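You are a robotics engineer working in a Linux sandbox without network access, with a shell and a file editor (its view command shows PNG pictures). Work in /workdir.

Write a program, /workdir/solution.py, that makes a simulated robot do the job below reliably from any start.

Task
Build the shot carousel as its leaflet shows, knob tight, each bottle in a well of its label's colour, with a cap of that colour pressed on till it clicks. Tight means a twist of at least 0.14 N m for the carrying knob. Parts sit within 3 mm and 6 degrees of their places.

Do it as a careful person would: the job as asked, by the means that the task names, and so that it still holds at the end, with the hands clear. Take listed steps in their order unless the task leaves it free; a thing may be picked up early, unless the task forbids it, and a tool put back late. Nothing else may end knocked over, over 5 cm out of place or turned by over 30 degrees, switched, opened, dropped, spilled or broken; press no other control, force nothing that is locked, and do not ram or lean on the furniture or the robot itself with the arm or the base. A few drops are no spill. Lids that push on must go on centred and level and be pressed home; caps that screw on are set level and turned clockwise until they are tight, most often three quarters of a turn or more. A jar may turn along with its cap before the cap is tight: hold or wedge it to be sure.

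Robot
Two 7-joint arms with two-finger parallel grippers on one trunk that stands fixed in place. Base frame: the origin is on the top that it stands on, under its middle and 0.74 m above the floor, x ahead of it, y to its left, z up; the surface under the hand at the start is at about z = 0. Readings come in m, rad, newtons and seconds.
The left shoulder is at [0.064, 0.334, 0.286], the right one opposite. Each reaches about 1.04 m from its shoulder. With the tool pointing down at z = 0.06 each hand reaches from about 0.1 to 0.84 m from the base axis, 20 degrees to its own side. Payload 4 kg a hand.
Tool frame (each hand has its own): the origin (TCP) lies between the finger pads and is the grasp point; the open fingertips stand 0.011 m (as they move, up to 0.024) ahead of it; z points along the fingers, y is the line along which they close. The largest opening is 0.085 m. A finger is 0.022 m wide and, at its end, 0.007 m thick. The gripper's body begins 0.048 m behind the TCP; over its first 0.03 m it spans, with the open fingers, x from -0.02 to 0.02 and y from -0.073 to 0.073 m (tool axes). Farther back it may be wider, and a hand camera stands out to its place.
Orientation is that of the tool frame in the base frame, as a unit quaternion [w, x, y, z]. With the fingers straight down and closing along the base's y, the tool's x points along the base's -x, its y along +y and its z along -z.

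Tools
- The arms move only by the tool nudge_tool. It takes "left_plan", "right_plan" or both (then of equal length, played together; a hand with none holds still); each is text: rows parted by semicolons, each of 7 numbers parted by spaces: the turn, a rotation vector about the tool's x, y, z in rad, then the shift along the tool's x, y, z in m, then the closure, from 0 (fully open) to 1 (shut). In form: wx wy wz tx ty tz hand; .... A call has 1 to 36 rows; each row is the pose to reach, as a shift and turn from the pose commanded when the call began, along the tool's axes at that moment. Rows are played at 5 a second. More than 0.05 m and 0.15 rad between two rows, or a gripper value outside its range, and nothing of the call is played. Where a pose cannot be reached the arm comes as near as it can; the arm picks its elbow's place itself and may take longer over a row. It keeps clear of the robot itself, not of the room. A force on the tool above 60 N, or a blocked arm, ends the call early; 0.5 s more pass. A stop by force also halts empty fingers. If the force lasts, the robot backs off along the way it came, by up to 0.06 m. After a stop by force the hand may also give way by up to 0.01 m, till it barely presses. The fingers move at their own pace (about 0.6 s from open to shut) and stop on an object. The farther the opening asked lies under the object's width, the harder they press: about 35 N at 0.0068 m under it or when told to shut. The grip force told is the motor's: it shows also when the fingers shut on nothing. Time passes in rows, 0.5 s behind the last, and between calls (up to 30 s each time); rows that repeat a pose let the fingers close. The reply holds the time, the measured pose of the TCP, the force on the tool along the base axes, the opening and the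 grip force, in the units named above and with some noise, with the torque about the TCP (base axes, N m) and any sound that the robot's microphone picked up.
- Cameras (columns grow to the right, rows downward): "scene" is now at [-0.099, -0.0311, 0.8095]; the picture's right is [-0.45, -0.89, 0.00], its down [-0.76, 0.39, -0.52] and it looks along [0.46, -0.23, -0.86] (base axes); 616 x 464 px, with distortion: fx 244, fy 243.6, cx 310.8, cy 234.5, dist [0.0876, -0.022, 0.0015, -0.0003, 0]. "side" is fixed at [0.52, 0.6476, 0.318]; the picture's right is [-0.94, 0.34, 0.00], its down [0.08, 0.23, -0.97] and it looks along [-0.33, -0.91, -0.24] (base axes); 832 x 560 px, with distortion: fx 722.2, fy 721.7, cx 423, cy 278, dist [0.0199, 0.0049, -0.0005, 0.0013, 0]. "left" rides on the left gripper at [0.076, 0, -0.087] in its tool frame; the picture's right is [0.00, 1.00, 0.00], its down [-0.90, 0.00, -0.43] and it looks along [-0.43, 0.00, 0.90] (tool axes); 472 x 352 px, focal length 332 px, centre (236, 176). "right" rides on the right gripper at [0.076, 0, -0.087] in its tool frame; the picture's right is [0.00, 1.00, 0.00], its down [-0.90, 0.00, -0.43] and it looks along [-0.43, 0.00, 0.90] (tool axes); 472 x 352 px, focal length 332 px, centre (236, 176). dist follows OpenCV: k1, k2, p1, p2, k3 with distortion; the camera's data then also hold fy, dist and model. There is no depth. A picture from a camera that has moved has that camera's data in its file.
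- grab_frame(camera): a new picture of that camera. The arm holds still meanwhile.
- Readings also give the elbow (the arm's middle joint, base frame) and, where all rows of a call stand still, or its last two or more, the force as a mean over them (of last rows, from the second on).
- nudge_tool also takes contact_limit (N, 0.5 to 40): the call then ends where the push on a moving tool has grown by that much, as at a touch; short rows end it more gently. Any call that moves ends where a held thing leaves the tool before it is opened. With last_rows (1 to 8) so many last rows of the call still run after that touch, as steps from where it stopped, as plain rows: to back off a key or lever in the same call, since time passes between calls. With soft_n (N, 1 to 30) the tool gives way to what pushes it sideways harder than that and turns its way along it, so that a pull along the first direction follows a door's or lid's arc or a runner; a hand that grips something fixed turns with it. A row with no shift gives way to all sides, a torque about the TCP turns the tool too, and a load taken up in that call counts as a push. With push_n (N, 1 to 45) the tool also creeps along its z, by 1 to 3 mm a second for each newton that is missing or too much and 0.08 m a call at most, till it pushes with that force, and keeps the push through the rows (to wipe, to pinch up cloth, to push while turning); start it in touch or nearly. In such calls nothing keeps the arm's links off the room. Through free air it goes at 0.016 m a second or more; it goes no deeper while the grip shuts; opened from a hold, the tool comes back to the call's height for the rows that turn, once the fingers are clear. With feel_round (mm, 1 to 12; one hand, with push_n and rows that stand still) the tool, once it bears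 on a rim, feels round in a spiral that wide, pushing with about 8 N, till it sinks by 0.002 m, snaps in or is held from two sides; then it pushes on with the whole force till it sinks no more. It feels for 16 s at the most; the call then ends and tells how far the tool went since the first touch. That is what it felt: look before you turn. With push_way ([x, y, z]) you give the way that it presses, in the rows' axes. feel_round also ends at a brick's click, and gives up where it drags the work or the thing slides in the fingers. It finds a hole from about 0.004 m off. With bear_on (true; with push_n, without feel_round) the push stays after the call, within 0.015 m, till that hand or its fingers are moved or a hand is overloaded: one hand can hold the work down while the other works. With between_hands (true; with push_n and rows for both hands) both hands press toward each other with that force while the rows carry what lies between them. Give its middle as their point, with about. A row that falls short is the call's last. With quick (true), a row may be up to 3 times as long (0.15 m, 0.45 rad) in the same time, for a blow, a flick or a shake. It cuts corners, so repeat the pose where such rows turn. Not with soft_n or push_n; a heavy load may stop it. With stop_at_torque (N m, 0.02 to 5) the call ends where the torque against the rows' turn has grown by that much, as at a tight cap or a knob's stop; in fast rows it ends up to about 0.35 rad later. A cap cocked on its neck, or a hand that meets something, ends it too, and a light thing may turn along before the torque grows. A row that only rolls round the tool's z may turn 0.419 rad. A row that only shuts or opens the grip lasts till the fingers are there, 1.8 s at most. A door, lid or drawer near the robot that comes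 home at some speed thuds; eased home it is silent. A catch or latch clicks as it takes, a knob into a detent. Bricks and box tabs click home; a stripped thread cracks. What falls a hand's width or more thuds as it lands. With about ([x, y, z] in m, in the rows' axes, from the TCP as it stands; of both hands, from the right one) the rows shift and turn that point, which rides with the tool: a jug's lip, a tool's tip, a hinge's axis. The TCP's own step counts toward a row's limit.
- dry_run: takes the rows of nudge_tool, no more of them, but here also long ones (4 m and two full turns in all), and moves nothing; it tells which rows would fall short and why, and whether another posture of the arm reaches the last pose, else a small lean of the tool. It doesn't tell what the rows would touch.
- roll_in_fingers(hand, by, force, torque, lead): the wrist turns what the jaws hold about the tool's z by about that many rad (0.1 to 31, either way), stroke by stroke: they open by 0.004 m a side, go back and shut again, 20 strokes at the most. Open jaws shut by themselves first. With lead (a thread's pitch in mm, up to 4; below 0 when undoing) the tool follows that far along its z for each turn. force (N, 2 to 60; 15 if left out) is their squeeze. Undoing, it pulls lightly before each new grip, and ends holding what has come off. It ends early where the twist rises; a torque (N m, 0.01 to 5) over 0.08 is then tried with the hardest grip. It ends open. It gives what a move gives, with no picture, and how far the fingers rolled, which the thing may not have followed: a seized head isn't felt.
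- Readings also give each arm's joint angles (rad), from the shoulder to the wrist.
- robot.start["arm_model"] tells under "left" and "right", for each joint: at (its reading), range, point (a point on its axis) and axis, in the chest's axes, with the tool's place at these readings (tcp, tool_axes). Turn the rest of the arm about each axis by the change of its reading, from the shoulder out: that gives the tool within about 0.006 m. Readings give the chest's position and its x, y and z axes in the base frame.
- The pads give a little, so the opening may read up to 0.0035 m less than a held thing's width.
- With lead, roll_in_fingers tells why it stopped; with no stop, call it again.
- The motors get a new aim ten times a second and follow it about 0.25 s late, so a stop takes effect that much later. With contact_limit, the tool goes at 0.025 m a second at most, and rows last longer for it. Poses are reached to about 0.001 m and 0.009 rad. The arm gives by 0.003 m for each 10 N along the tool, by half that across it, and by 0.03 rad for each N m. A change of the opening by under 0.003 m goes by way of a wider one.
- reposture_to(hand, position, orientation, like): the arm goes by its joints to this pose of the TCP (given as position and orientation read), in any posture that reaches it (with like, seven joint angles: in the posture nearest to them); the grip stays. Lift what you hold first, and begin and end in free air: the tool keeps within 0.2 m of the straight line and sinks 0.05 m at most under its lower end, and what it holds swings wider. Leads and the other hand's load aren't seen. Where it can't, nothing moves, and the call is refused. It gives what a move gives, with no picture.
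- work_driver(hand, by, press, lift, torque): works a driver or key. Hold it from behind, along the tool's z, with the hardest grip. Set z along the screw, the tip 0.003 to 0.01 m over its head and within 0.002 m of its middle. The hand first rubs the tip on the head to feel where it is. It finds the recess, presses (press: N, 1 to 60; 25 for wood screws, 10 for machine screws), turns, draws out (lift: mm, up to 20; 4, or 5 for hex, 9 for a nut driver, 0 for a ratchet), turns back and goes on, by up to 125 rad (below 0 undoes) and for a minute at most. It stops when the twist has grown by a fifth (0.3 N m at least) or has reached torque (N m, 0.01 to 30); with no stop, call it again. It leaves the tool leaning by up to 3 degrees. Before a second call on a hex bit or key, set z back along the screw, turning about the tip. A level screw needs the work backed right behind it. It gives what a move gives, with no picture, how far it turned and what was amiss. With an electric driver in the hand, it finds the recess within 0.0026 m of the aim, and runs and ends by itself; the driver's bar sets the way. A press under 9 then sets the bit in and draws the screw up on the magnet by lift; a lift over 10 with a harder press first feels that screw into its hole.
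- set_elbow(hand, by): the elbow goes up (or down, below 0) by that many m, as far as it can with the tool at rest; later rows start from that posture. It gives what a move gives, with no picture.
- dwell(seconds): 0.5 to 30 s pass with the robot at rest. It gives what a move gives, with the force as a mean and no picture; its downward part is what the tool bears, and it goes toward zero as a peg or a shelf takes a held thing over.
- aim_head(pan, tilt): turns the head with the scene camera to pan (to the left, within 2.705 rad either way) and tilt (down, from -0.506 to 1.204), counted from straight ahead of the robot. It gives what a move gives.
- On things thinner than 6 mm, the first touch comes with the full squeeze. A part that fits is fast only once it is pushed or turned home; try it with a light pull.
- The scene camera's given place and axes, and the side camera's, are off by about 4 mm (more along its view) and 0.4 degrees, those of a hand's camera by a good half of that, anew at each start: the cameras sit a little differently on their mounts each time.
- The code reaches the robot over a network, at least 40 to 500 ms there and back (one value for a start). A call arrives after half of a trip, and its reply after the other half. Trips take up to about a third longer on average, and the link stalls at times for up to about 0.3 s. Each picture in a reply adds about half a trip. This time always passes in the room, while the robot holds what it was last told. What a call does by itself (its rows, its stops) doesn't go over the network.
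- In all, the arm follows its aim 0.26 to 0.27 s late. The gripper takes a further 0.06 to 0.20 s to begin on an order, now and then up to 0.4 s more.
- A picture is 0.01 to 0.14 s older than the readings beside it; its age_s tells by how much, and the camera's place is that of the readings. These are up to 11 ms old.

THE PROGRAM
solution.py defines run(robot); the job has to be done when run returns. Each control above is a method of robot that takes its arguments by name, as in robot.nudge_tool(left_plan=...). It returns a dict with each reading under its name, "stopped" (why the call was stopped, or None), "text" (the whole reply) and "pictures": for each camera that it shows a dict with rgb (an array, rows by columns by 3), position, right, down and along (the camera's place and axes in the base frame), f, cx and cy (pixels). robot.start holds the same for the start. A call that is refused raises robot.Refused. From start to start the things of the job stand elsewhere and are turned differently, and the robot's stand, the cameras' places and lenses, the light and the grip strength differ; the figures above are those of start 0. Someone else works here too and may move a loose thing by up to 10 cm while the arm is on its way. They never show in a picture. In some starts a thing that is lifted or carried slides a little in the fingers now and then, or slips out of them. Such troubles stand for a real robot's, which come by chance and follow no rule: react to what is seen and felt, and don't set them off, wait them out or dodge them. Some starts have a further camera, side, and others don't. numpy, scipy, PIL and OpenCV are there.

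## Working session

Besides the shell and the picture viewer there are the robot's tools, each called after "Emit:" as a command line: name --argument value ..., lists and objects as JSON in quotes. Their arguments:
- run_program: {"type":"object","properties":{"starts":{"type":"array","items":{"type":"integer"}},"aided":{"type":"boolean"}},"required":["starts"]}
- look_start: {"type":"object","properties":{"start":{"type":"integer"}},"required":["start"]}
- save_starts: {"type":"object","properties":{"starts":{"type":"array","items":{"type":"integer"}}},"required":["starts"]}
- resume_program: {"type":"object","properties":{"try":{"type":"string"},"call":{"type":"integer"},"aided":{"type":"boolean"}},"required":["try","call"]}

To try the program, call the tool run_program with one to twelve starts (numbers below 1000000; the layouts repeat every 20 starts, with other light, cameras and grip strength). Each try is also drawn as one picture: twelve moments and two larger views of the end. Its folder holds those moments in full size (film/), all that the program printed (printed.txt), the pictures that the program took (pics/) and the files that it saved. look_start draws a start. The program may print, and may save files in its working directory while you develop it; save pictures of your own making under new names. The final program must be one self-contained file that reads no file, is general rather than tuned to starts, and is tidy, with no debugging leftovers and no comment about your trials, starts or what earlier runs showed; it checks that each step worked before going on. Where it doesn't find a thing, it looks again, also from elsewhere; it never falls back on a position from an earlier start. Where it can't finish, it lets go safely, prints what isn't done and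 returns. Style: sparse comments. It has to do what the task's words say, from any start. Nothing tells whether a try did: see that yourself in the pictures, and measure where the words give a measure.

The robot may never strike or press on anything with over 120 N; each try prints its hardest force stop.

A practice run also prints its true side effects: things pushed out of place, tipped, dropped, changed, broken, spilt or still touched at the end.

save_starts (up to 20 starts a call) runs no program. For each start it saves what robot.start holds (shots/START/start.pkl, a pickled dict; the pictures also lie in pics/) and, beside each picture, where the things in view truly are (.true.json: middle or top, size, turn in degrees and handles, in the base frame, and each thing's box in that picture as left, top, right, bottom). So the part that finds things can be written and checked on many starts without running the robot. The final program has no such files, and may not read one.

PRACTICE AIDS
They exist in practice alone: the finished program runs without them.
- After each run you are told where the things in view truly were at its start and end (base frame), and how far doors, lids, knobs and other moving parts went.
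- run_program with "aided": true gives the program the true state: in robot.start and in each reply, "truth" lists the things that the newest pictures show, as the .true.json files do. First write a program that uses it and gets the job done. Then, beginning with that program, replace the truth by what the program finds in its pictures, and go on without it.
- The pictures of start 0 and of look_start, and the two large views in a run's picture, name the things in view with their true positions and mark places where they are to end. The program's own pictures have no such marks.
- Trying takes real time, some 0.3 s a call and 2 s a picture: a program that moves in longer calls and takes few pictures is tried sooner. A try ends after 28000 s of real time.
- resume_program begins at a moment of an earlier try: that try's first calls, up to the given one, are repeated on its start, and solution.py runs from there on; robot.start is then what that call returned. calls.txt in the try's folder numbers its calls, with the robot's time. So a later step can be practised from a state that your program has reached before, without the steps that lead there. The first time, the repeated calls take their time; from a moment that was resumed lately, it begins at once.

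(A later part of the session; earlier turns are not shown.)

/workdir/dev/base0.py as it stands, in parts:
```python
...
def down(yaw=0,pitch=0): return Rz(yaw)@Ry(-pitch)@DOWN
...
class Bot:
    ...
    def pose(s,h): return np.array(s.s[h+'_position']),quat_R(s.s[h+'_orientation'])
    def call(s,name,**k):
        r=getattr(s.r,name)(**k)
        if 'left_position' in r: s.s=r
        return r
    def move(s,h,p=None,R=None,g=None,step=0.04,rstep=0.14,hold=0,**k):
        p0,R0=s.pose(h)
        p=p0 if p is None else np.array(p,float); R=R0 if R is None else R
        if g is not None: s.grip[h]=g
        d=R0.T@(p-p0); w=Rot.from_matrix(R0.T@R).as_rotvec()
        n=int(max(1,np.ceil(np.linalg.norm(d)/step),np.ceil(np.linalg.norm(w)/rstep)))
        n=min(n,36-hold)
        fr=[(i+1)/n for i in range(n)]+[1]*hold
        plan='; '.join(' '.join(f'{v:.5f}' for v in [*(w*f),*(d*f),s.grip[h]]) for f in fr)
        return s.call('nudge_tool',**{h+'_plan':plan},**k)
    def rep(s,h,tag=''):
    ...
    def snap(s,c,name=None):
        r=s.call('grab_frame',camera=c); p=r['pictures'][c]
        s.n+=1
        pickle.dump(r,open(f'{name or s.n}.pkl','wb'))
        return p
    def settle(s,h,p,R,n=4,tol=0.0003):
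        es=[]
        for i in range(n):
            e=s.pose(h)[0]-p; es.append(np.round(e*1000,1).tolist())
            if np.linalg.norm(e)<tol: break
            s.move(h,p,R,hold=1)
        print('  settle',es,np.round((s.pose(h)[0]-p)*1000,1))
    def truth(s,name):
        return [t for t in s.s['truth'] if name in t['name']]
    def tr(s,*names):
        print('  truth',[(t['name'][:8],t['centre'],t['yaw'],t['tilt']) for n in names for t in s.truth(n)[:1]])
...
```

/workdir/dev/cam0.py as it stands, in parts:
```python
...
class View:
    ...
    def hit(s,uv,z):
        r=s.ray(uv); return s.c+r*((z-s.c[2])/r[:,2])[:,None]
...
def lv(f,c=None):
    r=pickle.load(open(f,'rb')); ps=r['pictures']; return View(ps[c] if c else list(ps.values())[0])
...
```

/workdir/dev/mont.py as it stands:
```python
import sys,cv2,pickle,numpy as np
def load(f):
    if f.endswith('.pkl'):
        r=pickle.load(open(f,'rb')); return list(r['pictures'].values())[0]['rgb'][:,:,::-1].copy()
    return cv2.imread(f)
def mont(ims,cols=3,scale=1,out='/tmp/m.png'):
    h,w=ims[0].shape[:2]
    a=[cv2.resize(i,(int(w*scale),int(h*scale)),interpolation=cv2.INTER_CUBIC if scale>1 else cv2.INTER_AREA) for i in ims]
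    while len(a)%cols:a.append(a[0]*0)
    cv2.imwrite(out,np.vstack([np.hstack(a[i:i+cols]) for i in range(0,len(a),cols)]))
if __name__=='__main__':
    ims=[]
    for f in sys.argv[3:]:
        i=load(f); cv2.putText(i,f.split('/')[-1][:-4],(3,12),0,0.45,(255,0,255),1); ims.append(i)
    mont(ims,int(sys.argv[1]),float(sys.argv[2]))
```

```bash
cd /workdir/runs/005*; cut -c1-400 printed.txt
```

```text
touch 0 11.8 [0.1698, 0.1004, 0.0108] F [-0.1, 0.2, 1.2] T [0.02, -0.04, -0.03] w 0.0853 0.0 stopped in row 14 (left hand): the force on the tool changed by as much as was asked; the commanded pose now lies on the row's line, as far along as the tool got ["stopped in row 14 (left hand): the force on the tool changed by as much as was asked; the commanded pose now lies on the row's line, as far alo
touch 0.2 16.4 [0.1695, 0.099, 0.0168] F [-0.6, 0.0, 1.2] T [-0.02, 0.0, 0.01] w 0.0683 0.9 stopped in row 12 (left hand): the force on the tool changed by as much as was asked; the commanded pose now lies on the row's line, as far along as the tool got ["stopped in row 12 (left hand): the force on the tool changed by as much as was asked; the commanded pose now lies on the row's line, as far alon
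touch 0.4 20.6 [0.17, 0.1007, 0.021] F [-0.6, -0.5, 1.2] T [0.01, 0.03, 0.03] w 0.0513 0.0 stopped in row 9 (left hand): the force on the tool changed by as much as was asked; the commanded pose now lies on the row's line, as far along as the tool got ["stopped in row 9 (left hand): the force on the tool changed by as much as was asked; the commanded pose now lies on the row's line, as far along a
touch 0.6 24.5 [0.1698, 0.1007, 0.0232] F [-0.8, 0.1, 0.6] T [-0.01, 0.02, -0.01] w 0.0341 0.1 stopped in row 8 (left hand): the force on the tool changed by as much as was asked; the commanded pose now lies on the row's line, as far along as the tool got ["stopped in row 8 (left hand): the force on the tool changed by as much as was asked; the commanded pose now lies on the row's line, as far alo
touch 0.8 28.3 [0.1699, 0.0995, 0.0244] F [-0.3, -0.2, 1.3] T [0.01, -0.02, 0.0] w 0.0173 0.0 stopped in row 8 (left hand): the force on the tool changed by as much as was asked; the commanded pose now lies on the row's line, as far along as the tool got ["stopped in row 8 (left hand): the force on the tool changed by as much as was asked; the commanded pose now lies on the row's line, as far alon
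touch 1 32.1 [0.1704, 0.0996, 0.0239] F [0.9, -0.1, 1.9] T [0.0, 0.01, -0.02] w 0.0 29.4 stopped in row 8 (left hand): the force on the tool changed by as much as was asked; the commanded pose now lies on the row's line, as far along as the tool got ["stopped in row 8 (left hand): the force on the tool changed by as much as was asked; the commanded pose now lies on the row's line, as far along as 
  settle [[1.3, -0.3, -0.2], [1.0, 0.6, 0.7], [-1.1, -0.9, 0.2], [0.2, 0.1, -0.9]] [-0.3  0.3  0.4]
grip 46.2 [0.4657, 0.2931, 0.0248] F [-0.4, 0.1, 0.1] T [0.02, 0.02, -0.01] w 0.0551 37.9 None []
lift 48.4 [0.4687, 0.2913, 0.1955] F [0.8, -0.4, -0.1] T [0.02, -0.02, 0.05] w 0.0551 37.6 None []
  settle [[0.1, 0.3, -0.1], [0.1, 0.3, 0.3], [0.2, 0.5, 0.2], [0.2, 0.3, 0.0]] [ 0.1 -0.8  0.1]
  truth [('bearing ', [0.328, 0.069, 0.161], -99.0, 0), ('carousel', [0.328, 0.07, 0.075], -87.0, 0)]
in 60.4 [0.3288, 0.0705, 0.149] F [-0.3, 1.0, -0.5] T [-0.02, 0.02, 0.02] w 0.0551 37.2 None []
down 63.5 [0.3285, 0.0707, 0.1014] F [-1.4, 1.0, 0.6] T [-0.04, -0.02, 0.0] w 0.0551 37.9 stopped in row 12 (left hand): the force on the tool changed by as much as was asked; the commanded pose now lies on the row's line, as far along as the tool got ["stopped in row 12 (left hand): the force on the tool changed by as much as was asked; the commanded pose now lies on the row's line, as far along 
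  truth [('bearing ', [0.328, 0.071, 0.083], -99.0, 0), ('carousel', [0.328, 0.07, 0.075], -87.0, 0)]
open 65.3 [0.3286, 0.0707, 0.1014] F [0.7, 0.3, 0.2] T [-0.02, 0.0, 0.02] w 0.0771 0.1 None []
  truth [('bearing ', [0.328, 0.071, 0.026], -103.0, 0), ('carousel', [0.328, 0.07, 0.075], -87.0, 0)]
  settle [[0.4, 0.0, -0.1], [0.8, 0.1, 0.2], [-0.3, 0.2, 0.1], [-0.4, 0.3, 0.1]] [ 0.9 -0.4  0.1]
grip 79.3 [0.3098, 0.2727, 0.0579] F [0.3, -0.4, -0.2] T [0.02, 0.01, -0.02] w 0.0338 38.0 None []
lift 81.5 [0.3058, 0.2712, 0.2274] F [0.4, 0.7, -2.2] T [0.0, -0.02, -0.03] w 0.0338 37.6 None []
  settle [[-0.8, -0.1, 0.9], [0.8, -0.1, -0.8], [-0.1, -0.1, 0.2]] [-0.1 -0.1  0.2]
  truth [('day turn', [0.327, 0.07, 0.182], -90.0, 0), ('carousel', [0.328, 0.07, 0.075], -87.0, 0)]
in 91.0 [0.3279, 0.0706, 0.183] F [1.0, -1.8, -3.1] T [-0.05, -0.03, -0.01] w 0.0338 37.7 None []
down 95.5 [0.3282, 0.0706, 0.1014] F [-0.6, -1.1, -3.1] T [0.03, -0.02, 0.03] w 0.0338 37.4 stopped in row 19 (left hand): the force on the tool changed by as much as was asked; the commanded pose now lies on the row's line, as far along as the tool got ["stopped in row 19 (left hand): the force on the tool changed by as much as was asked; the commanded pose now lies on the row's line, as far alon
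  truth [('day turn', [0.328, 0.071, 0.07], -90.0, 0), ('carousel', [0.328, 0.07, 0.075], -87.0, 0)]
open 97.4 [0.3285, 0.0704, 0.1016] F [0.1, -0.8, 0.3] T [-0.02, 0.01, -0.01] w 0.0596 0.1 None []
  truth [('day turn', [0.328, 0.071, 0.059], -90.0, 0), ('carousel', [0.328, 0.07, 0.075], -87.0, 0)]
  settle [[1.3, 2.9, -0.3], [0.1, -0.3, 0.8], [0.6, -0.2, -0.3], [-0.7, -0.2, -1.6]] [-0.7 -0.1  0.9]
grip 113.7 [0.4522, 0.1529, 0.0506] F [0.1, 0.1, 0.7] T [-0.01, -0.02, 0.04] w 0.0278 38.2 None []
lift 115.8 [0.4541, 0.151, 0.2209] F [-0.2, -0.4, -1.1] T [0.01, -0.01, 0.0] w 0.0278 37.7 None []
  settle [[-1.3, 0.2, -1.0], [0.0, -1.0, 0.3], [0.4, 0.4, -0.0], [-0.4, -0.3, 0.1]] [-0.3 -0.4 -1.1]
  truth [('column s', [0.329, 0.07, 0.178], 79.0, 0), ('carousel', [0.328, 0.07, 0.075], -87.0, 0)]
in 127.1 [0.3277, 0.0708, 0.1754] F [-0.5, -1.0, -0.3] T [-0.06, 0.06, 0.0] w 0.0274 38.1 None []
down 129.9 [0.3274, 0.0701, 0.1383] F [-0.4, 0.0, -0.5] T [-0.03, -0.03, 0.01] w 0.0272 38.3 stopped in row 10 (left hand): the force on the tool changed by as much as was asked; the commanded pose now lies on the row's line, as far along as the tool got ["stopped in row 10 (left hand): the force on the tool changed by as much as was asked; the commanded pose now lies on the row's line, as far alo
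  truth [('column s', [0.328, 0.07, 0.112], 75.0, 2), ('carousel', [0.328, 0.07, 0.075], -87.0, 0)]
open 131.8 [0.328, 0.0707, 0.1383] F [-0.6, 0.6, -0.2] T [0.01, 0.02, 0.02] w 0.0508 0.0 None []
  truth [('column s', [0.327, 0.071, 0.111], 72.0, 0), ('carousel', [0.328, 0.07, 0.075], -87.0, 0)]
```

```bash
cd /workdir
python3 -c "
import sys; sys.path.insert(0,'/workdir/dev')
from cam0 import *
print(lv('runs/004_start2/knob.pkl').hit([[272,170]],0.042),lv('runs/004_start2/sleeve2.pkl').hit([[239,144.5]],0.049),lv('runs/004_start2/sleeve.pkl').hit([[236,158]],0.049))
v=lv('runs/004_start2/tt0.pkl');c=v.hit([[238.5,139.5]],0.054)
for z in (0.02,0.025):
  w=v.hit([[238,72],[288,96],[300,152],[266,194],[212,195],[177,153],[186,98]],z);print(c,w.mean(0),np.linalg.norm(w-w.mean(0),axis=1))
"; cd runs/005_start2;  python3 ../../dev/mont.py 4 1 ring_pre.pkl ring_over.pkl ring_down.pkl ring_after.pkl turntable_pre.pkl turntable_over.pkl turntable_down.pkl turntable_after.pkl sleeve_pre.pkl sleeve_over.pkl sleeve_down.pkl sleeve_after.pkl
```

```text
[[ 0.4781982  -0.00470764  0.042     ]] [[0.45477031 0.15324393 0.049     ]] [[0.45345153 0.15385509 0.049     ]]
[[0.31084843 0.27406432 0.054     ]] [0.31074298 0.27387689 0.02      ] [0.0625881  0.06260053 0.06252952 0.06254742 0.06270066 0.06211039
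 0.06327372]
[[0.31084843 0.27406432 0.054     ]] [0.31057154 0.2738559  0.025     ] [0.06163372 0.06164596 0.06157604 0.06159366 0.06174457 0.0611633
 0.06230888]
```

View /tmp/m.png

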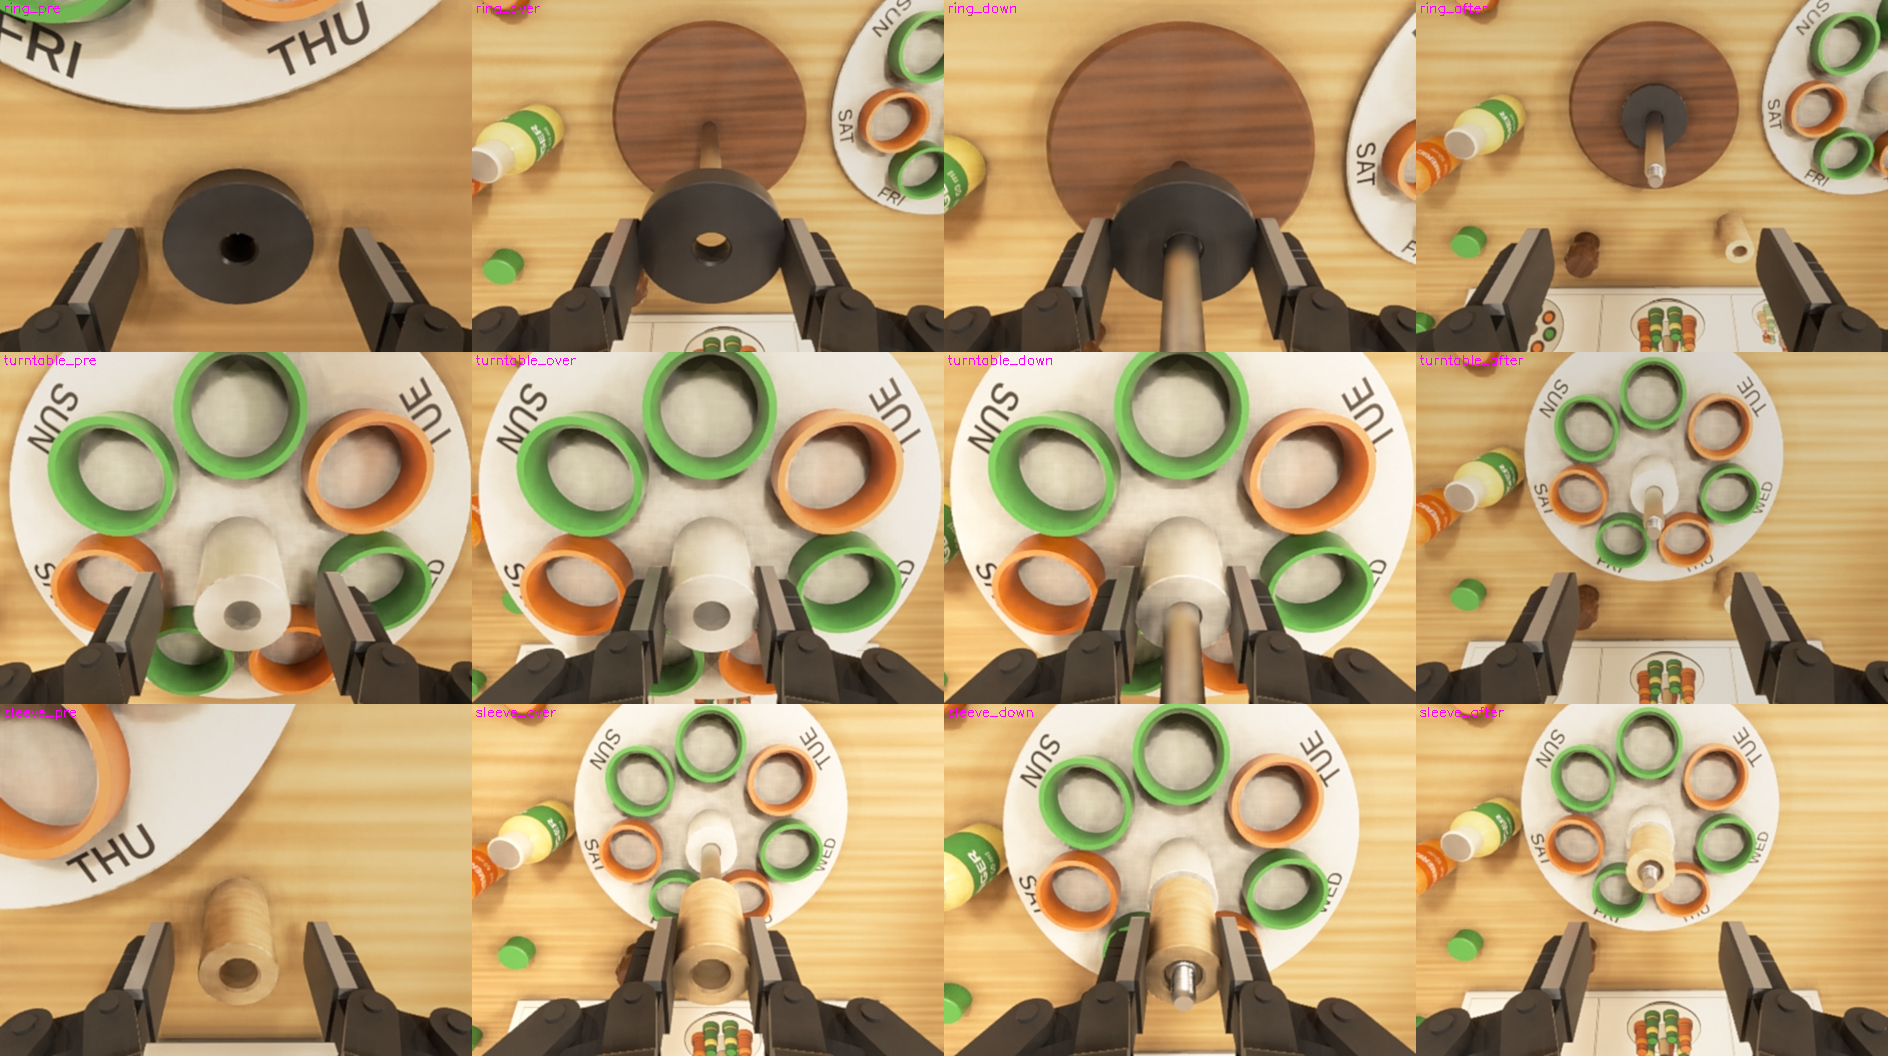

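```bash
cd /workdir; cat >> dev/base0.py <<'E'
    def rep(s,h,tag=''):
        r=s.s
        extra=[l[:150] for l in r['text'].split('\n') if not l.startswith(('left_','right_','chest','head','t:','left joints','right joints'))]
        R=s.pose(h)[1]
        print(tag,r['t'],r[h+'_position'],'yaw %.2f'%np.arctan2(-R[1,0],-R[0,0]),'q7',r[h+'_joint angles'][6],'F',r[h+'_force'],'T',r[h+'_wrist_torque'],'w',r[h+'_width'],r[h+'_finger_force'],extra)
E
cat > solution.py <<'E'
import sys; sys.path.insert(0,'/workdir/dev')
from base0 import *
def run(robot):
    b=Bot(robot)
    h='left'; R=down(3.0)
    A=np.array
    foot=A([0.328,0.070]); xy=A([0.477,-0.005]); zg=0.041
    b.move(h,[*foot,0.28],down(),g=0.3)
    b.move(h,[*foot,0.28],down(1.57),g=0.3)
    R=down(1.57)
    b.move(h,[*xy,0.22],R,g=0.3)
    b.move(h,[*xy,zg],R,step=0.03)
    b.settle(h,A([*xy,zg]),R,n=2)
    b.snap(h,'knob_pre')
    b.move(h,g=1); b.rep(h,'grip')
    b.move(h,[*xy,zg+0.17],R,hold=2); b.rep(h,'lift')
    b.snap(h,'knob_held')
    b.move(h,[*foot,zg+0.17],R)
    R=down(3.14)
    b.move(h,[*foot,zg+0.17],R)
    R=down(4.7)
    b.move(h,[*foot,zg+0.17],R)
    b.move(h,[*foot,zg+0.155],R)
    b.settle(h,A([*foot,zg+0.155]),R,n=2)
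    b.snap(h,'knob_over'); b.tr('knob','foot')
    b.move(h,[*foot,zg+0.125],R,step=0.003,contact_limit=4); b.rep(h,'in')
    b.move(h,hold=2,push_n=8,feel_round=3); b.rep(h,'feel'); print(b.s['text'].split('\n')[-6:])
    b.snap('side','knob_side'); b.tr('knob','foot')
    for i in range(6):
        plan='; '.join(f'0 0 {0.1*(k+1):.3f} 0 0 0 1' for k in range(8))
        b.call('nudge_tool',left_plan=plan,push_n=8,stop_at_torque=0.2); b.rep(h,'turn'); b.tr('knob','foot','turnt')
        if b.s['stopped']: break
    b.snap(h,'knob_turned')
    for i in range(3):
        b.call('roll_in_fingers',hand=h,by=12,force=30,torque=0.2,lead=1.25); b.rep(h,'roll'); b.tr('knob','foot','turnt')
        print({k:v for k,v in b.s.items() if k not in ('truth','text','pictures') and not k.startswith(('left_','right_','chest'))})
        b.snap('side',f'knob_side{i}')
        if b.s['stopped']: break
    b.move(h,g=0.3)
    b.move(h,[*foot,0.26]); b.snap(h,'after')
E
```

```text
(no output)
```

Emit:
resume_program --try "005_start2" --call 88 --aided true

```text
start 2: the program ran to its end; ended at 370 s after 36 calls; force stops 0; side effects: none; picture: runs/006_start2/film.png
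truly, at the start (base frame, m): carousel foot middle [0.328, 0.07, 0.075], turned -87.0 degrees; bearing ring middle [0.466, 0.292, 0.006], turned -99.0 degrees; day turntable middle [0.309, 0.273, 0.027], turned -90.0 degrees; ginger shot bottle middle [0.382, -0.277, 0.042], turned 89.0 degrees; turmeric shot bottle middle [0.079, -0.208, 0.042], turned 108.0 degrees; ginger shot bottle middle [0.297, -0.21, 0.042], turned 82.0 degrees; turmeric shot bottle middle [0.369, -0.136, 0.042], turned -170.0 degrees; ginger shot bottle middle [0.331, -0.067, 0.042], turned 159.0 degrees; turmeric shot bottle middle [0.572, -0.313, 0.042], turned -157.0 degrees; ginger shot bottle middle [0.446, -0.208, 0.042], turned -161.0 degrees; column sleeve middle [0.453, 0.153, 0.025], turned 80.0 degrees; green shot cap middle [0.602, -0.227, 0.009], turned 105.0 degrees; orange shot cap middle [0.23, -0.069, 0.009], turned -58.0 degrees; green shot cap middle [0.393, -0.377, 0.009], turned 68.0 degrees; orange shot cap middle [0.192, -0.015, 0.009], turned -92.0 degrees; green shot cap middle [0.214, -0.197, 0.009], turned -179.0 degrees
truly, at the end (base frame, m): carousel foot middle [0.327, 0.07, 0.075], turned -88.0 degrees; day turntable middle [0.328, 0.07, 0.059], turned -90.0 degrees; ginger shot bottle middle [0.382, -0.277, 0.042], turned 89.0 degrees; turmeric shot bottle middle [0.079, -0.208, 0.042], turned 108.0 degrees; ginger shot bottle middle [0.297, -0.21, 0.042], turned 82.0 degrees; turmeric shot bottle middle [0.369, -0.136, 0.042], turned -170.0 degrees; ginger shot bottle middle [0.331, -0.067, 0.042], turned 159.0 degrees; turmeric shot bottle middle [0.572, -0.313, 0.042], turned -157.0 degrees; ginger shot bottle middle [0.446, -0.208, 0.042], turned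 -161.0 degrees; column sleeve middle [0.327, 0.07, 0.111], turned 72.0 degrees; green shot cap middle [0.602, -0.227, 0.009], turned 105.0 degrees; orange shot cap middle [0.23, -0.069, 0.009], turned -58.0 degrees; green shot cap middle [0.393, -0.377, 0.009], turned 68.0 degrees; orange shot cap middle [0.192, -0.015, 0.009], turned -92.0 degrees; green shot cap middle [0.214, -0.197, 0.009], turned -179.0 degrees; orange shot cap middle [0.126, -0.071, 0.009], turned 83.0 degrees
arousel', [0.327, 0.07, 0.075], -87.0, 0)]
turn 184.6 [0.3277, 0.0704, 0.1843] yaw -2.38 q7 -1.567 F [6.6, -2.3, 7.1] T [0.0, 0.19, 0.05] w 0.0356 37.6 []
  truth [('carousel', [0.328, 0.07, 0.075], -87.0, 0), ('day turn', [0.328, 0.07, 0.059], -90.0, 0)]
turn 187.0 [0.3277, 0.0697, 0.1842] yaw 3.10 q7 -0.833 F [6.6, -2.5, 6.2] T [-0.04, 0.0, 0.01] w 0.0356 37.4 []
  truth [('carousel', [0.327, 0.07, 0.075], -88.0, 0), ('day turn', [0.328, 0.07, 0.059], -90.0, 0)]
turn 189.3 [0.3275, 0.0694, 0.184] yaw 2.31 q7 -0.11 F [6.2, -3.0, 8.2] T [-0.09, 0.01, 0.01] w 0.0356 38.0 []
  truth [('carousel', [0.327, 0.07, 0.075], -88.0, 0), ('day turn', [0.328, 0.07, 0.059], -90.0, 0)]
turn 191.7 [0.3272, 0.0693, 0.1838] yaw 1.50 q7 0.599 F [4.6, -3.7, 7.1] T [-0.11, 0.2, 0.04] w 0.0356 37.9 []
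  truth [('carousel', [0.327, 0.07, 0.075], -88.0, 0), ('day turn', [0.328, 0.07, 0.059], -90.0, 0)]
turn 194.1 [0.3267, 0.0696, 0.1833] yaw 0.70 q7 1.279 F [3.5, -2.6, 7.2] T [-0.11, -0.05, 0.03] w 0.0356 37.5 []
  truth [('carousel', [0.327, 0.07, 0.075], -88.0, 0), ('day turn', [0.328, 0.07, 0.059], -90.0, 0)]
turn 196.4 [0.3266, 0.0699, 0.1831] yaw -0.10 q7 1.936 F [3.5, -2.4, 7.1] T [-0.1, -0.06, 0.03] w 0.0356 37.7 []
  truth [('carousel', [0.327, 0.07, 0.075], -88.0, 0), ('day turn', [0.328, 0.07, 0.059], -90.0, 0)]
roll 259.1 [0.3268, 0.0697, 0.1819] yaw 0.47 q7 1.408 F [0.0, -1.1, -0.3] T [-0.02, -0.01, -0.03] w 0.052 0.2 ['fingers rolled: 12.008', 'strokes: 6']
  truth [('carousel', [0.327, 0.07, 0.075], -88.0, 0), ('day turn', [0.327, 0.07, 0.059], -90.0, 0)]
{'stopped': None, 't': 259.1, 'head pan, tilt': [-0.005, 1.068], 'fingers rolled': 12.008, 'strokes': 6}
roll 320.9 [0.3273, 0.0704, 0.181] yaw 1.04 q7 0.932 F [-0.3, -0.7, -0.3] T [0.0, -0.01, -0.04] w 0.0525 0.0 ['fingers rolled: 12.008', 'strokes: 6']
  truth [('carousel', [0.327, 0.07, 0.075], -88.0, 0), ('day turn', [0.327, 0.07, 0.059], -90.0, 0)]
{'stopped': None, 't': 320.9, 'head pan, tilt': [-0.005, 1.068], 'fingers rolled': 12.008, 'strokes': 6}
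roll 366.6 [0.3273, 0.07, 0.1788] yaw -0.40 q7 2.136 F [0.6, 0.3, -0.2] T [0.02, -0.01, -0.01] w 0.0529 0.1 ['fingers rolled: 8.221', 'strokes: 5', 'stopped: the twist at the wrist rose to the torque asked for']
  truth [('carousel', [0.327, 0.07, 0.075], -88.0, 0), ('day turn', [0.328, 0.07, 0.059], -90.0, 0)]
{'stopped': 'the twist at the wrist rose to the torque asked for', 't': 366.6, 'head pan, tilt': [-0.005, 1.068], 'fingers rolled': 8.221, 'strokes': 5}
```

```bash
cd /workdir/runs/006*; cut -c1-500 printed.txt | head -24
```

```text
  settle [[-1.5, 1.4, 2.1], [0.8, 0.2, 0.0]] [-0.1 -0.7 -1.1]
grip 147.7 [0.477, -0.0057, 0.0402] yaw 1.57 q7 0.607 F [-0.1, 0.9, -0.7] T [0.01, 0.03, -0.01] w 0.0356 37.8 []
lift 149.8 [0.4768, -0.0073, 0.2115] yaw 1.57 q7 0.688 F [0.1, -0.2, -0.7] T [0.02, 0.01, 0.0] w 0.0356 37.9 []
  settle [[0.1, 0.1, -0.6], [-0.1, 0.3, 0.5]] [-0.5 -0.1  0.2]
  truth [('carousel', [0.328, 0.07, 0.075], -87.0, 0)]
in 164.2 [0.3276, 0.0706, 0.1845] yaw -1.58 q7 -2.3 F [-0.6, 2.8, 0.9] T [0.01, -0.01, -0.03] w 0.0356 37.6 ["stopped in row 6 (left hand): the force on the tool changed by as much as was asked; the commanded pose now lies on the row's line, as far along as th"]
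feel 181.7 [0.3271, 0.0706, 0.1846] yaw -1.57 q7 -2.311 F [5.7, -1.8, 6.9] T [0.09, 0.19, -0.03] w 0.0356 37.5 ['the left tool went since the first touch: [-0.0006, 0.0, 0.0001]']
['right_elbow: [0.2118, -0.2557, 0.6725]', "left joints allow a turn about the tool's z of: [6.283, -2.094]", 'the left tool went since the first touch: [-0.0006, 0.0, 0.0001]', 'chest position: [0.0001, -0.0001, 0.2859]', 'chest axes: [[1.0, 0.0, 0.0], [0.0, 1.0, 0.0], [0.0, 0.0, 1.0]]', 'head pan, tilt: [-0.005, 1.068]']
  truth [('carousel', [0.327, 0.07, 0.075], -87.0, 0)]
turn 184.6 [0.3277, 0.0704, 0.1843] yaw -2.38 q7 -1.567 F [6.6, -2.3, 7.1] T [0.0, 0.19, 0.05] w 0.0356 37.6 []
  truth [('carousel', [0.328, 0.07, 0.075], -87.0, 0), ('day turn', [0.328, 0.07, 0.059], -90.0, 0)]
turn 187.0 [0.3277, 0.0697, 0.1842] yaw 3.10 q7 -0.833 F [6.6, -2.5, 6.2] T [-0.04, 0.0, 0.01] w 0.0356 37.4 []
  truth [('carousel', [0.327, 0.07, 0.075], -88.0, 0), ('day turn', [0.328, 0.07, 0.059], -90.0, 0)]
turn 189.3 [0.3275, 0.0694, 0.184] yaw 2.31 q7 -0.11 F [6.2, -3.0, 8.2] T [-0.09, 0.01, 0.01] w 0.0356 38.0 []
  truth [('carousel', [0.327, 0.07, 0.075], -88.0, 0), ('day turn', [0.328, 0.07, 0.059], -90.0, 0)]
turn 191.7 [0.3272, 0.0693, 0.1838] yaw 1.50 q7 0.599 F [4.6, -3.7, 7.1] T [-0.11, 0.2, 0.04] w 0.0356 37.9 []
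  truth [('carousel', [0.327, 0.07, 0.075], -88.0, 0), ('day turn', [0.328, 0.07, 0.059], -90.0, 0)]
turn 194.1 [0.3267, 0.0696, 0.1833] yaw 0.70 q7 1.279 F [3.5, -2.6, 7.2] T [-0.11, -0.05, 0.03] w 0.0356 37.5 []
  truth [('carousel', [0.327, 0.07, 0.075], -88.0, 0), ('day turn', [0.328, 0.07, 0.059], -90.0, 0)]
turn 196.4 [0.3266, 0.0699, 0.1831] yaw -0.10 q7 1.936 F [3.5, -2.4, 7.1] T [-0.1, -0.06, 0.03] w 0.0356 37.7 []
  truth [('carousel', [0.327, 0.07, 0.075], -88.0, 0), ('day turn', [0.328, 0.07, 0.059], -90.0, 0)]
roll 259.1 [0.3268, 0.0697, 0.1819] yaw 0.47 q7 1.408 F [0.0, -1.1, -0.3] T [-0.02, -0.01, -0.03] w 0.052 0.2 ['fingers rolled: 12.008', 'strokes: 6']
  truth [('carousel', [0.327, 0.07, 0.075], -88.0, 0), ('day turn', [0.327, 0.07, 0.059], -90.0, 0)]
{'stopped': None, 't': 259.1, 'head pan, tilt': [-0.005, 1.068], 'fingers rolled': 12.008, 'strokes': 6}
```

```bash
cd /workdir; tail -3 runs/006*/calls.txt
cat > solution.py <<'E'
import sys; sys.path.insert(0,'/workdir/dev')
from base0 import *
def run(robot):
    b=Bot(robot)
    h='left'; R=down(0.5)
    A=np.array
    foot=A([0.3273,0.070])
    b.move(h,[*foot,0.22],R,g=0.3)
    b.move(h,[*foot,0.178],R); b.settle(h,A([*foot,0.178]),R,n=2)
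    b.snap(h,'knob_on')
    b.move(h,g=1); b.rep(h,'grip')
    for i in range(5):
        b.call('nudge_tool',left_plan='0 0 0.015 0 0 0 1; 0 0 0.03 0 0 0 1; 0 0 0.03 0 0 0 1; 0 0 0.03 0 0 0 1'); b.rep(h,'turn'); b.tr('foot')
    b.move(h,g=0.3)
    R=down(0)
    b.move(h,[*foot,0.25],R)
    xy=A([0.331,-0.067]); zg=0.091
    b.move(h,[*xy,0.25],R,g=0.4); b.move(h,[*xy,zg],R); b.settle(h,A([*xy,zg]),R,n=2); b.snap(h,'bottle_pre')
    b.move(h,g=1); b.rep(h,'grip')
    b.move(h,[*xy,0.24],R,hold=3); b.rep(h,'lift')
    w=foot+[-0.062,0]
    b.move(h,[*w,0.24],R); b.snap(h,'bottle_high')
    b.move(h,[*w,zg+0.062],R); b.settle(h,A([*w,zg+0.062]),R,n=2); b.snap(h,'bottle_over')
    b.move(h,[*w,zg+0.03],R,step=0.004,contact_limit=4); b.rep(h,'in')
    b.move(h,g=0.4); b.move(h,[*w,0.24],R); b.snap(h,'bottle_after')
    xy=A([0.214,-0.197]); zg=0.029
    b.move(h,[*xy,0.24],R,g=0.4); b.move(h,[*xy,zg],R); b.settle(h,A([*xy,zg]),R,n=2); b.snap(h,'cap_pre')
    b.move(h,g=1); b.rep(h,'grip')
    b.move(h,[*xy,0.2],R,hold=3); b.rep(h,'lift')
    b.move(h,[*w,0.2],R); b.snap(h,'cap_high')
    t=[t for t in b.truth('ginger') if t['centre'][2]>0.06][0]; print(t); w=t['centre'][:2]
    b.move(h,[*w,zg+0.128],R); b.settle(h,A([*w,zg+0.128]),R,n=2); b.snap(h,'cap_over')
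    for lim in (3,6,10,15,15):
        b.move(h,[*w,zg+0.09],R,step=0.002,contact_limit=lim); b.rep(h,'in')
        print([t for t in b.truth('cap') if t['centre'][2]>0.06])
        if 'click' in b.s['text']: break
    b.move(h,hold=5,push_n=20); b.rep(h,'push'); b.snap(h,'cap_pushed')
    print([t for t in b.truth('cap') if t['centre'][2]>0.06]); b.tr('foot','turnt')
    b.move(h,g=0.4); b.move(h,[*w,0.24],R); b.snap(h,'cap_after'); b.snap('side','side')
    print([t for t in b.truth('cap') if t['centre'][2]>0.06])
E
```

```text
122 368.1 s nudge_tool
123 369.4 s nudge_tool
124 369.7 s grab_frame
```

Emit:
resume_program --try "006_start2" --call 124 --aided true

```text
start 2: the program ran to its end; ended at 445 s after 54 calls; force stops 0; side effects: none; picture: runs/007_start2/film.png
truly, at the start (base frame, m): carousel foot middle [0.328, 0.07, 0.075], turned -87.0 degrees; bearing ring middle [0.466, 0.292, 0.006], turned -99.0 degrees; day turntable middle [0.309, 0.273, 0.027], turned -90.0 degrees; ginger shot bottle middle [0.382, -0.277, 0.042], turned 89.0 degrees; turmeric shot bottle middle [0.079, -0.208, 0.042], turned 108.0 degrees; ginger shot bottle middle [0.297, -0.21, 0.042], turned 82.0 degrees; turmeric shot bottle middle [0.369, -0.136, 0.042], turned -170.0 degrees; ginger shot bottle middle [0.331, -0.067, 0.042], turned 159.0 degrees; turmeric shot bottle middle [0.572, -0.313, 0.042], turned -157.0 degrees; ginger shot bottle middle [0.446, -0.208, 0.042], turned -161.0 degrees; column sleeve middle [0.453, 0.153, 0.025], turned 80.0 degrees; green shot cap middle [0.602, -0.227, 0.009], turned 105.0 degrees; orange shot cap middle [0.23, -0.069, 0.009], turned -58.0 degrees; green shot cap middle [0.393, -0.377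, 0.009], turned 68.0 degrees; orange shot cap middle [0.192, -0.015, 0.009], turned -92.0 degrees; green shot cap middle [0.214, -0.197, 0.009], turned -179.0 degrees
truly, at the end (base frame, m): carousel foot middle [0.322, 0.069, 0.075], turned -95.0 degrees; day turntable middle [0.323, 0.069, 0.059], turned -96.0 degrees; ginger shot bottle middle [0.382, -0.277, 0.042], turned 89.0 degrees; turmeric shot bottle middle [0.079, -0.208, 0.042], turned 108.0 degrees; ginger shot bottle middle [0.297, -0.21, 0.042], turned 82.0 degrees; turmeric shot bottle middle [0.369, -0.136, 0.042], turned -170.0 degrees; ginger shot bottle middle [0.262, 0.075, 0.08], turned 163.0 degrees; turmeric shot bottle middle [0.572, -0.313, 0.042], turned -157.0 degrees; ginger shot bottle middle [0.446, -0.208, 0.042], turned -161.0 degrees; column sleeve middle [0.323, 0.069, 0.111], turned 66.0 degrees; green shot cap middle [0.602, -0.227, 0.009], turned 105.0 degrees; orange shot cap middle [0.23, -0.069, 0.009], turned -58.0 degrees; green shot cap middle [0.393, -0.377, 0.009], turned 68.0 degrees; orange shot cap middle [0.192, -0.015, 0.009], turned -92.0 degrees; green shot cap middle [0.262, 0.075, 0.116], turned -179.0 degrees; orange shot cap middle [0.126, -0.071, 0.009], turned 83.0 degrees
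 0.02, -0.02] w 0.0309 37.7 ['heard: snap', "stopped in row 13 (left hand): the force on the tool changed by as much as was asked; the commanded pose now lies on the row's line, as far along as t"]
[{'name': 'green shot cap', 'centre': [0.262, 0.077, 0.116], 'size': [0.031, 0.031, 0.018], 'yaw': -178.0, 'tilt': 0, 'foot_top_z': [0.107, 0.126]}]
in 433.3 [0.2611, 0.0761, 0.136] yaw 0.01 q7 1.578 F [-1.0, 0.4, 1.2] T [-0.01, 0.04, 0.01] w 0.0309 37.6 ["stopped in row 3 (left hand): the force on the tool changed by as much as was asked; the commanded pose now lies on the row's line, as far along as th"]
[{'name': 'green shot cap', 'centre': [0.262, 0.076, 0.116], 'size': [0.031, 0.031, 0.018], 'yaw': -178.0, 'tilt': 0, 'foot_top_z': [0.107, 0.125]}]
in 434.8 [0.2608, 0.076, 0.136] yaw 0.01 q7 1.576 F [1.1, 0.2, 1.8] T [0.01, -0.02, -0.02] w 0.0309 37.4 ["stopped in row 4 (left hand): the force on the tool changed by as much as was asked; the commanded pose now lies on the row's line, as far along as th"]
[{'name': 'green shot cap', 'centre': [0.261, 0.076, 0.116], 'size': [0.031, 0.031, 0.018], 'yaw': -178.0, 'tilt': 0, 'foot_top_z': [0.107, 0.125]}]
in 436.5 [0.2612, 0.0763, 0.136] yaw -0.00 q7 1.593 F [-0.1, -0.2, 3.3] T [0.04, 0.0, 0.03] w 0.0309 37.8 ["stopped in row 5 (left hand): the force on the tool changed by as much as was asked; the commanded pose now lies on the row's line, as far along as th"]
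[{'name': 'green shot cap', 'centre': [0.262, 0.076, 0.116], 'size': [0.031, 0.031, 0.018], 'yaw': -179.0, 'tilt': 0, 'foot_top_z': [0.107, 0.125]}]
in 438.3 [0.2607, 0.0758, 0.1357] yaw -0.01 q7 1.587 F [-1.0, 0.3, 3.3] T [-0.01, -0.01, 0.03] w 0.0309 38.0 ["stopped in row 5 (left hand): the force on the tool changed by as much as was asked; the commanded pose now lies on the row's line, as far along as th"]
[{'name': 'green shot cap', 'centre': [0.261, 0.076, 0.116], 'size': [0.031, 0.031, 0.018], 'yaw': -179.0, 'tilt': 0, 'foot_top_z': [0.107, 0.125]}]
push 440.3 [0.2607, 0.0752, 0.135] yaw 0.00 q7 1.578 F [-4.8, 1.4, 21.6] T [0.11, 0.04, 0.0] w 0.0309 38.2 []
[{'name': 'green shot cap', 'centre': [0.261, 0.075, 0.115], 'size': [0.031, 0.031, 0.018], 'yaw': -179.0, 'tilt': 0, 'foot_top_z': [0.106, 0.124]}]
  truth [('carousel', [0.322, 0.069, 0.075], -95.0, 0), ('day turn', [0.322, 0.069, 0.059], -96.0, 1)]
[{'name': 'green shot cap', 'centre': [0.262, 0.075, 0.116], 'size': [0.031, 0.031, 0.018], 'yaw': -179.0, 'tilt': 0, 'foot_top_z': [0.107, 0.125]}]
```

```bash
cd /workdir/runs/007*; cut -c1-400 printed.txt | head -32; python3 ../../dev/mont.py 4 1 knob_on.pkl bottle_pre.pkl bottle_high.pkl bottle_over.pkl bottle_after.pkl cap_pre.pkl cap_high.pkl cap_over.pkl cap_pushed.pkl cap_after.pkl side.pkl ../006*/knob_over.pkl
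```

```text
  settle [[-1.0, 0.1, -1.7], [1.0, -0.2, 0.9]] [-0.1 -0.2 -0.3]
grip 378.3 [0.3284, 0.0681, 0.1784] yaw 0.50 q7 1.384 F [1.1, -3.8, 0.5] T [-0.09, -0.01, -0.01] w 0.0353 37.9 []
turn 379.8 [0.328, 0.0682, 0.1786] yaw 0.48 q7 1.4 F [2.4, -3.4, 1.0] T [-0.14, 0.05, 0.2] w 0.0353 38.2 []
  truth [('carousel', [0.325, 0.067, 0.075], -91.0, 0)]
turn 381.4 [0.3262, 0.0685, 0.1785] yaw 0.45 q7 1.428 F [-2.5, -3.5, -0.5] T [-0.14, 0.06, 0.17] w 0.0353 37.9 []
  truth [('carousel', [0.323, 0.067, 0.075], -93.0, 0)]
turn 383.0 [0.3258, 0.0691, 0.1785] yaw 0.42 q7 1.454 F [-2.3, -2.2, 0.0] T [-0.05, 0.03, 0.2] w 0.0353 37.5 []
  truth [('carousel', [0.323, 0.068, 0.075], -94.0, 0)]
turn 384.6 [0.3258, 0.0693, 0.1785] yaw 0.40 q7 1.471 F [-2.9, -2.7, 0.5] T [0.02, 0.03, 0.19] w 0.0353 37.5 []
  truth [('carousel', [0.323, 0.068, 0.075], -94.0, 0)]
turn 386.1 [0.3254, 0.0702, 0.1784] yaw 0.36 q7 1.501 F [-2.4, -2.5, 1.5] T [0.06, 0.0, 0.2] w 0.0353 38.3 []
  truth [('carousel', [0.322, 0.069, 0.075], -95.0, 0)]
  settle [[1.9, 0.3, -0.5], [-0.3, -0.9, 0.9]] [-0.4  0.4 -0.2]
grip 396.5 [0.3306, -0.0666, 0.0908] yaw -0.00 q7 1.545 F [-0.5, -0.4, 1.3] T [0.02, -0.02, 0.01] w 0.0229 38.3 []
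lift 398.6 [0.329, -0.0672, 0.2407] yaw -0.00 q7 1.696 F [-0.6, 0.3, -2.4] T [-0.02, 0.01, -0.05] w 0.0229 37.9 []
  settle [[-2.3, -1.8, -1.1], [1.1, 0.3, 0.6]] [ 0.5 -0.9  0.9]
in 406.3 [0.2657, 0.0694, 0.1459] yaw 0.01 q7 1.611 F [-0.9, 1.5, 0.5] T [0.03, -0.01, -0.03] w 0.0229 38.3 ["stopped in row 4 (left hand): the force on the tool changed by as much as was asked; the commanded pose now lies on the row's line, as far along as th"]
  settle [[1.2, 0.6, -0.1], [0.8, -0.2, 0.5]] [-0.6 -0.6  0.2]
grip 418.3 [0.2135, -0.1977, 0.0292] yaw 0.01 q7 1.276 F [-0.3, -1.1, 0.3] T [0.02, -0.02, 0.0] w 0.0309 37.9 []
lift 420.7 [0.2139, -0.1959, 0.199] yaw -0.00 q7 1.422 F [-0.8, 0.4, -0.3] T [-0.03, -0.01, -0.01] w 0.0309 37.4 []
{'name': 'ginger shot bottle', 'centre': [0.261, 0.077, 0.08], 'size': [0.036, 0.035, 0.084], 'yaw': 163.0, 'tilt': 0, 'foot_top_z': [0.038, 0.122]}
  settle [[-0.7, 1.1, 1.3], [1.0, 0.3, -0.4]] [ 0.9 -0.8  0.7]
in 431.9 [0.2614, 0.0769, 0.1363] yaw 0.01 q7 1.581 F [-1.1, 0.0, -0.8] T [0.04, 0.02, -0.02] w 0.0309 37.7 ['heard: snap', "stopped in row 13 (left hand): the force on the tool changed by as much as was asked; the commanded pose now lies on the row's line, as far along as t"]
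[{'name': 'green shot cap', 'centre': [0.262, 0.077, 0.116], 'size': [0.031, 0.031, 0.018], 'yaw': -178.0, 'tilt': 0, 'foot_top_z': [0.107, 0.126]}]
in 433.3 [0.2611, 0.0761, 0.136] yaw 0.01 q7 1.578 F [-1.0, 0.4, 1.2] T [-0.01, 0.04, 0.01] w 0.0309 37.6 ["stopped in row 3 (left hand): the force on the tool changed by as much as was asked; the commanded pose now lies on the row's line, as far along as th"]
[{'name': 'green shot cap', 'centre': [0.262, 0.076, 0.116], 'size': [0.031, 0.031, 0.018], 'yaw': -178.0, 'tilt': 0, 'foot_top_z': [0.107, 0.125]}]
in 434.8 [0.2608, 0.076, 0.136] yaw 0.01 q7 1.576 F [1.1, 0.2, 1.8] T [0.01, -0.02, -0.02] w 0.0309 37.4 ["stopped in row 4 (left hand): the force on the tool changed by as much as was asked; the commanded pose now lies on the row's line, as far along as th"]
[{'name': 'green shot cap', 'centre': [0.261, 0.076, 0.116], 'size': [0.031, 0.031, 0.018], 'yaw': -178.0, 'tilt': 0, 'foot_top_z': [0.107, 0.125]}]
in 436.5 [0.2612, 0.0763, 0.136] yaw -0.00 q7 1.593 F [-0.1, -0.2, 3.3] T [0.04, 0.0, 0.03] w 0.0309 37.8 ["stopped in row 5 (left hand): the force on the tool changed by as much as was asked; the commanded pose now lies on the row's line, as far along as th"]
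[{'name': 'green shot cap', 'centre': [0.262, 0.076, 0.116], 'size': [0.031, 0.031, 0.018], 'yaw': -179.0, 'tilt': 0, 'foot_top_z': [0.107, 0.125]}]
in 438.3 [0.2607, 0.0758, 0.1357] yaw -0.01 q7 1.587 F [-1.0, 0.3, 3.3] T [-0.01, -0.01, 0.03] w 0.0309 38.0 ["stopped in row 5 (left hand): the force on the tool changed by as much as was asked; the commanded pose now lies on the row's line, as far along as th"]
[{'name': 'green shot cap', 'centre': [0.261, 0.076, 0.116], 'size': [0.031, 0.031, 0.018], 'yaw': -179.0, 'tilt': 0, 'foot_top_z': [0.107, 0.125]}]
```

View /tmp/m.png

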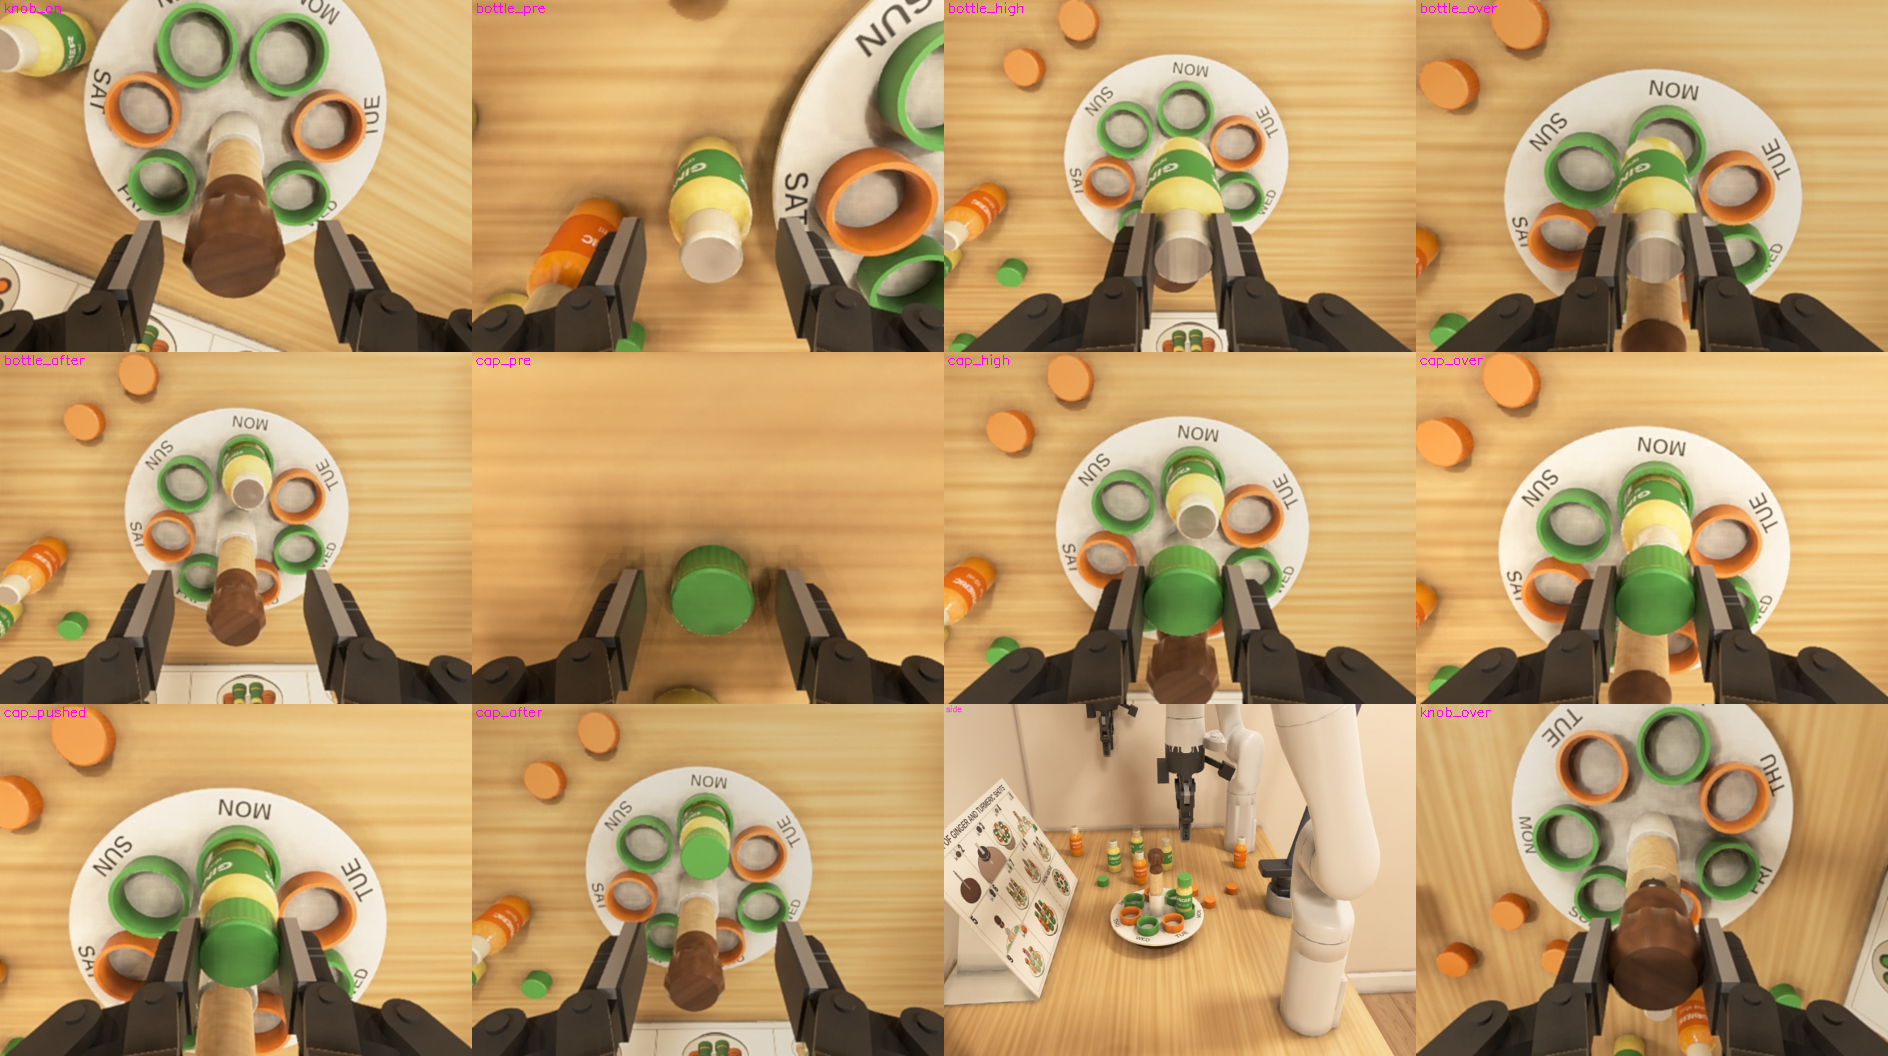

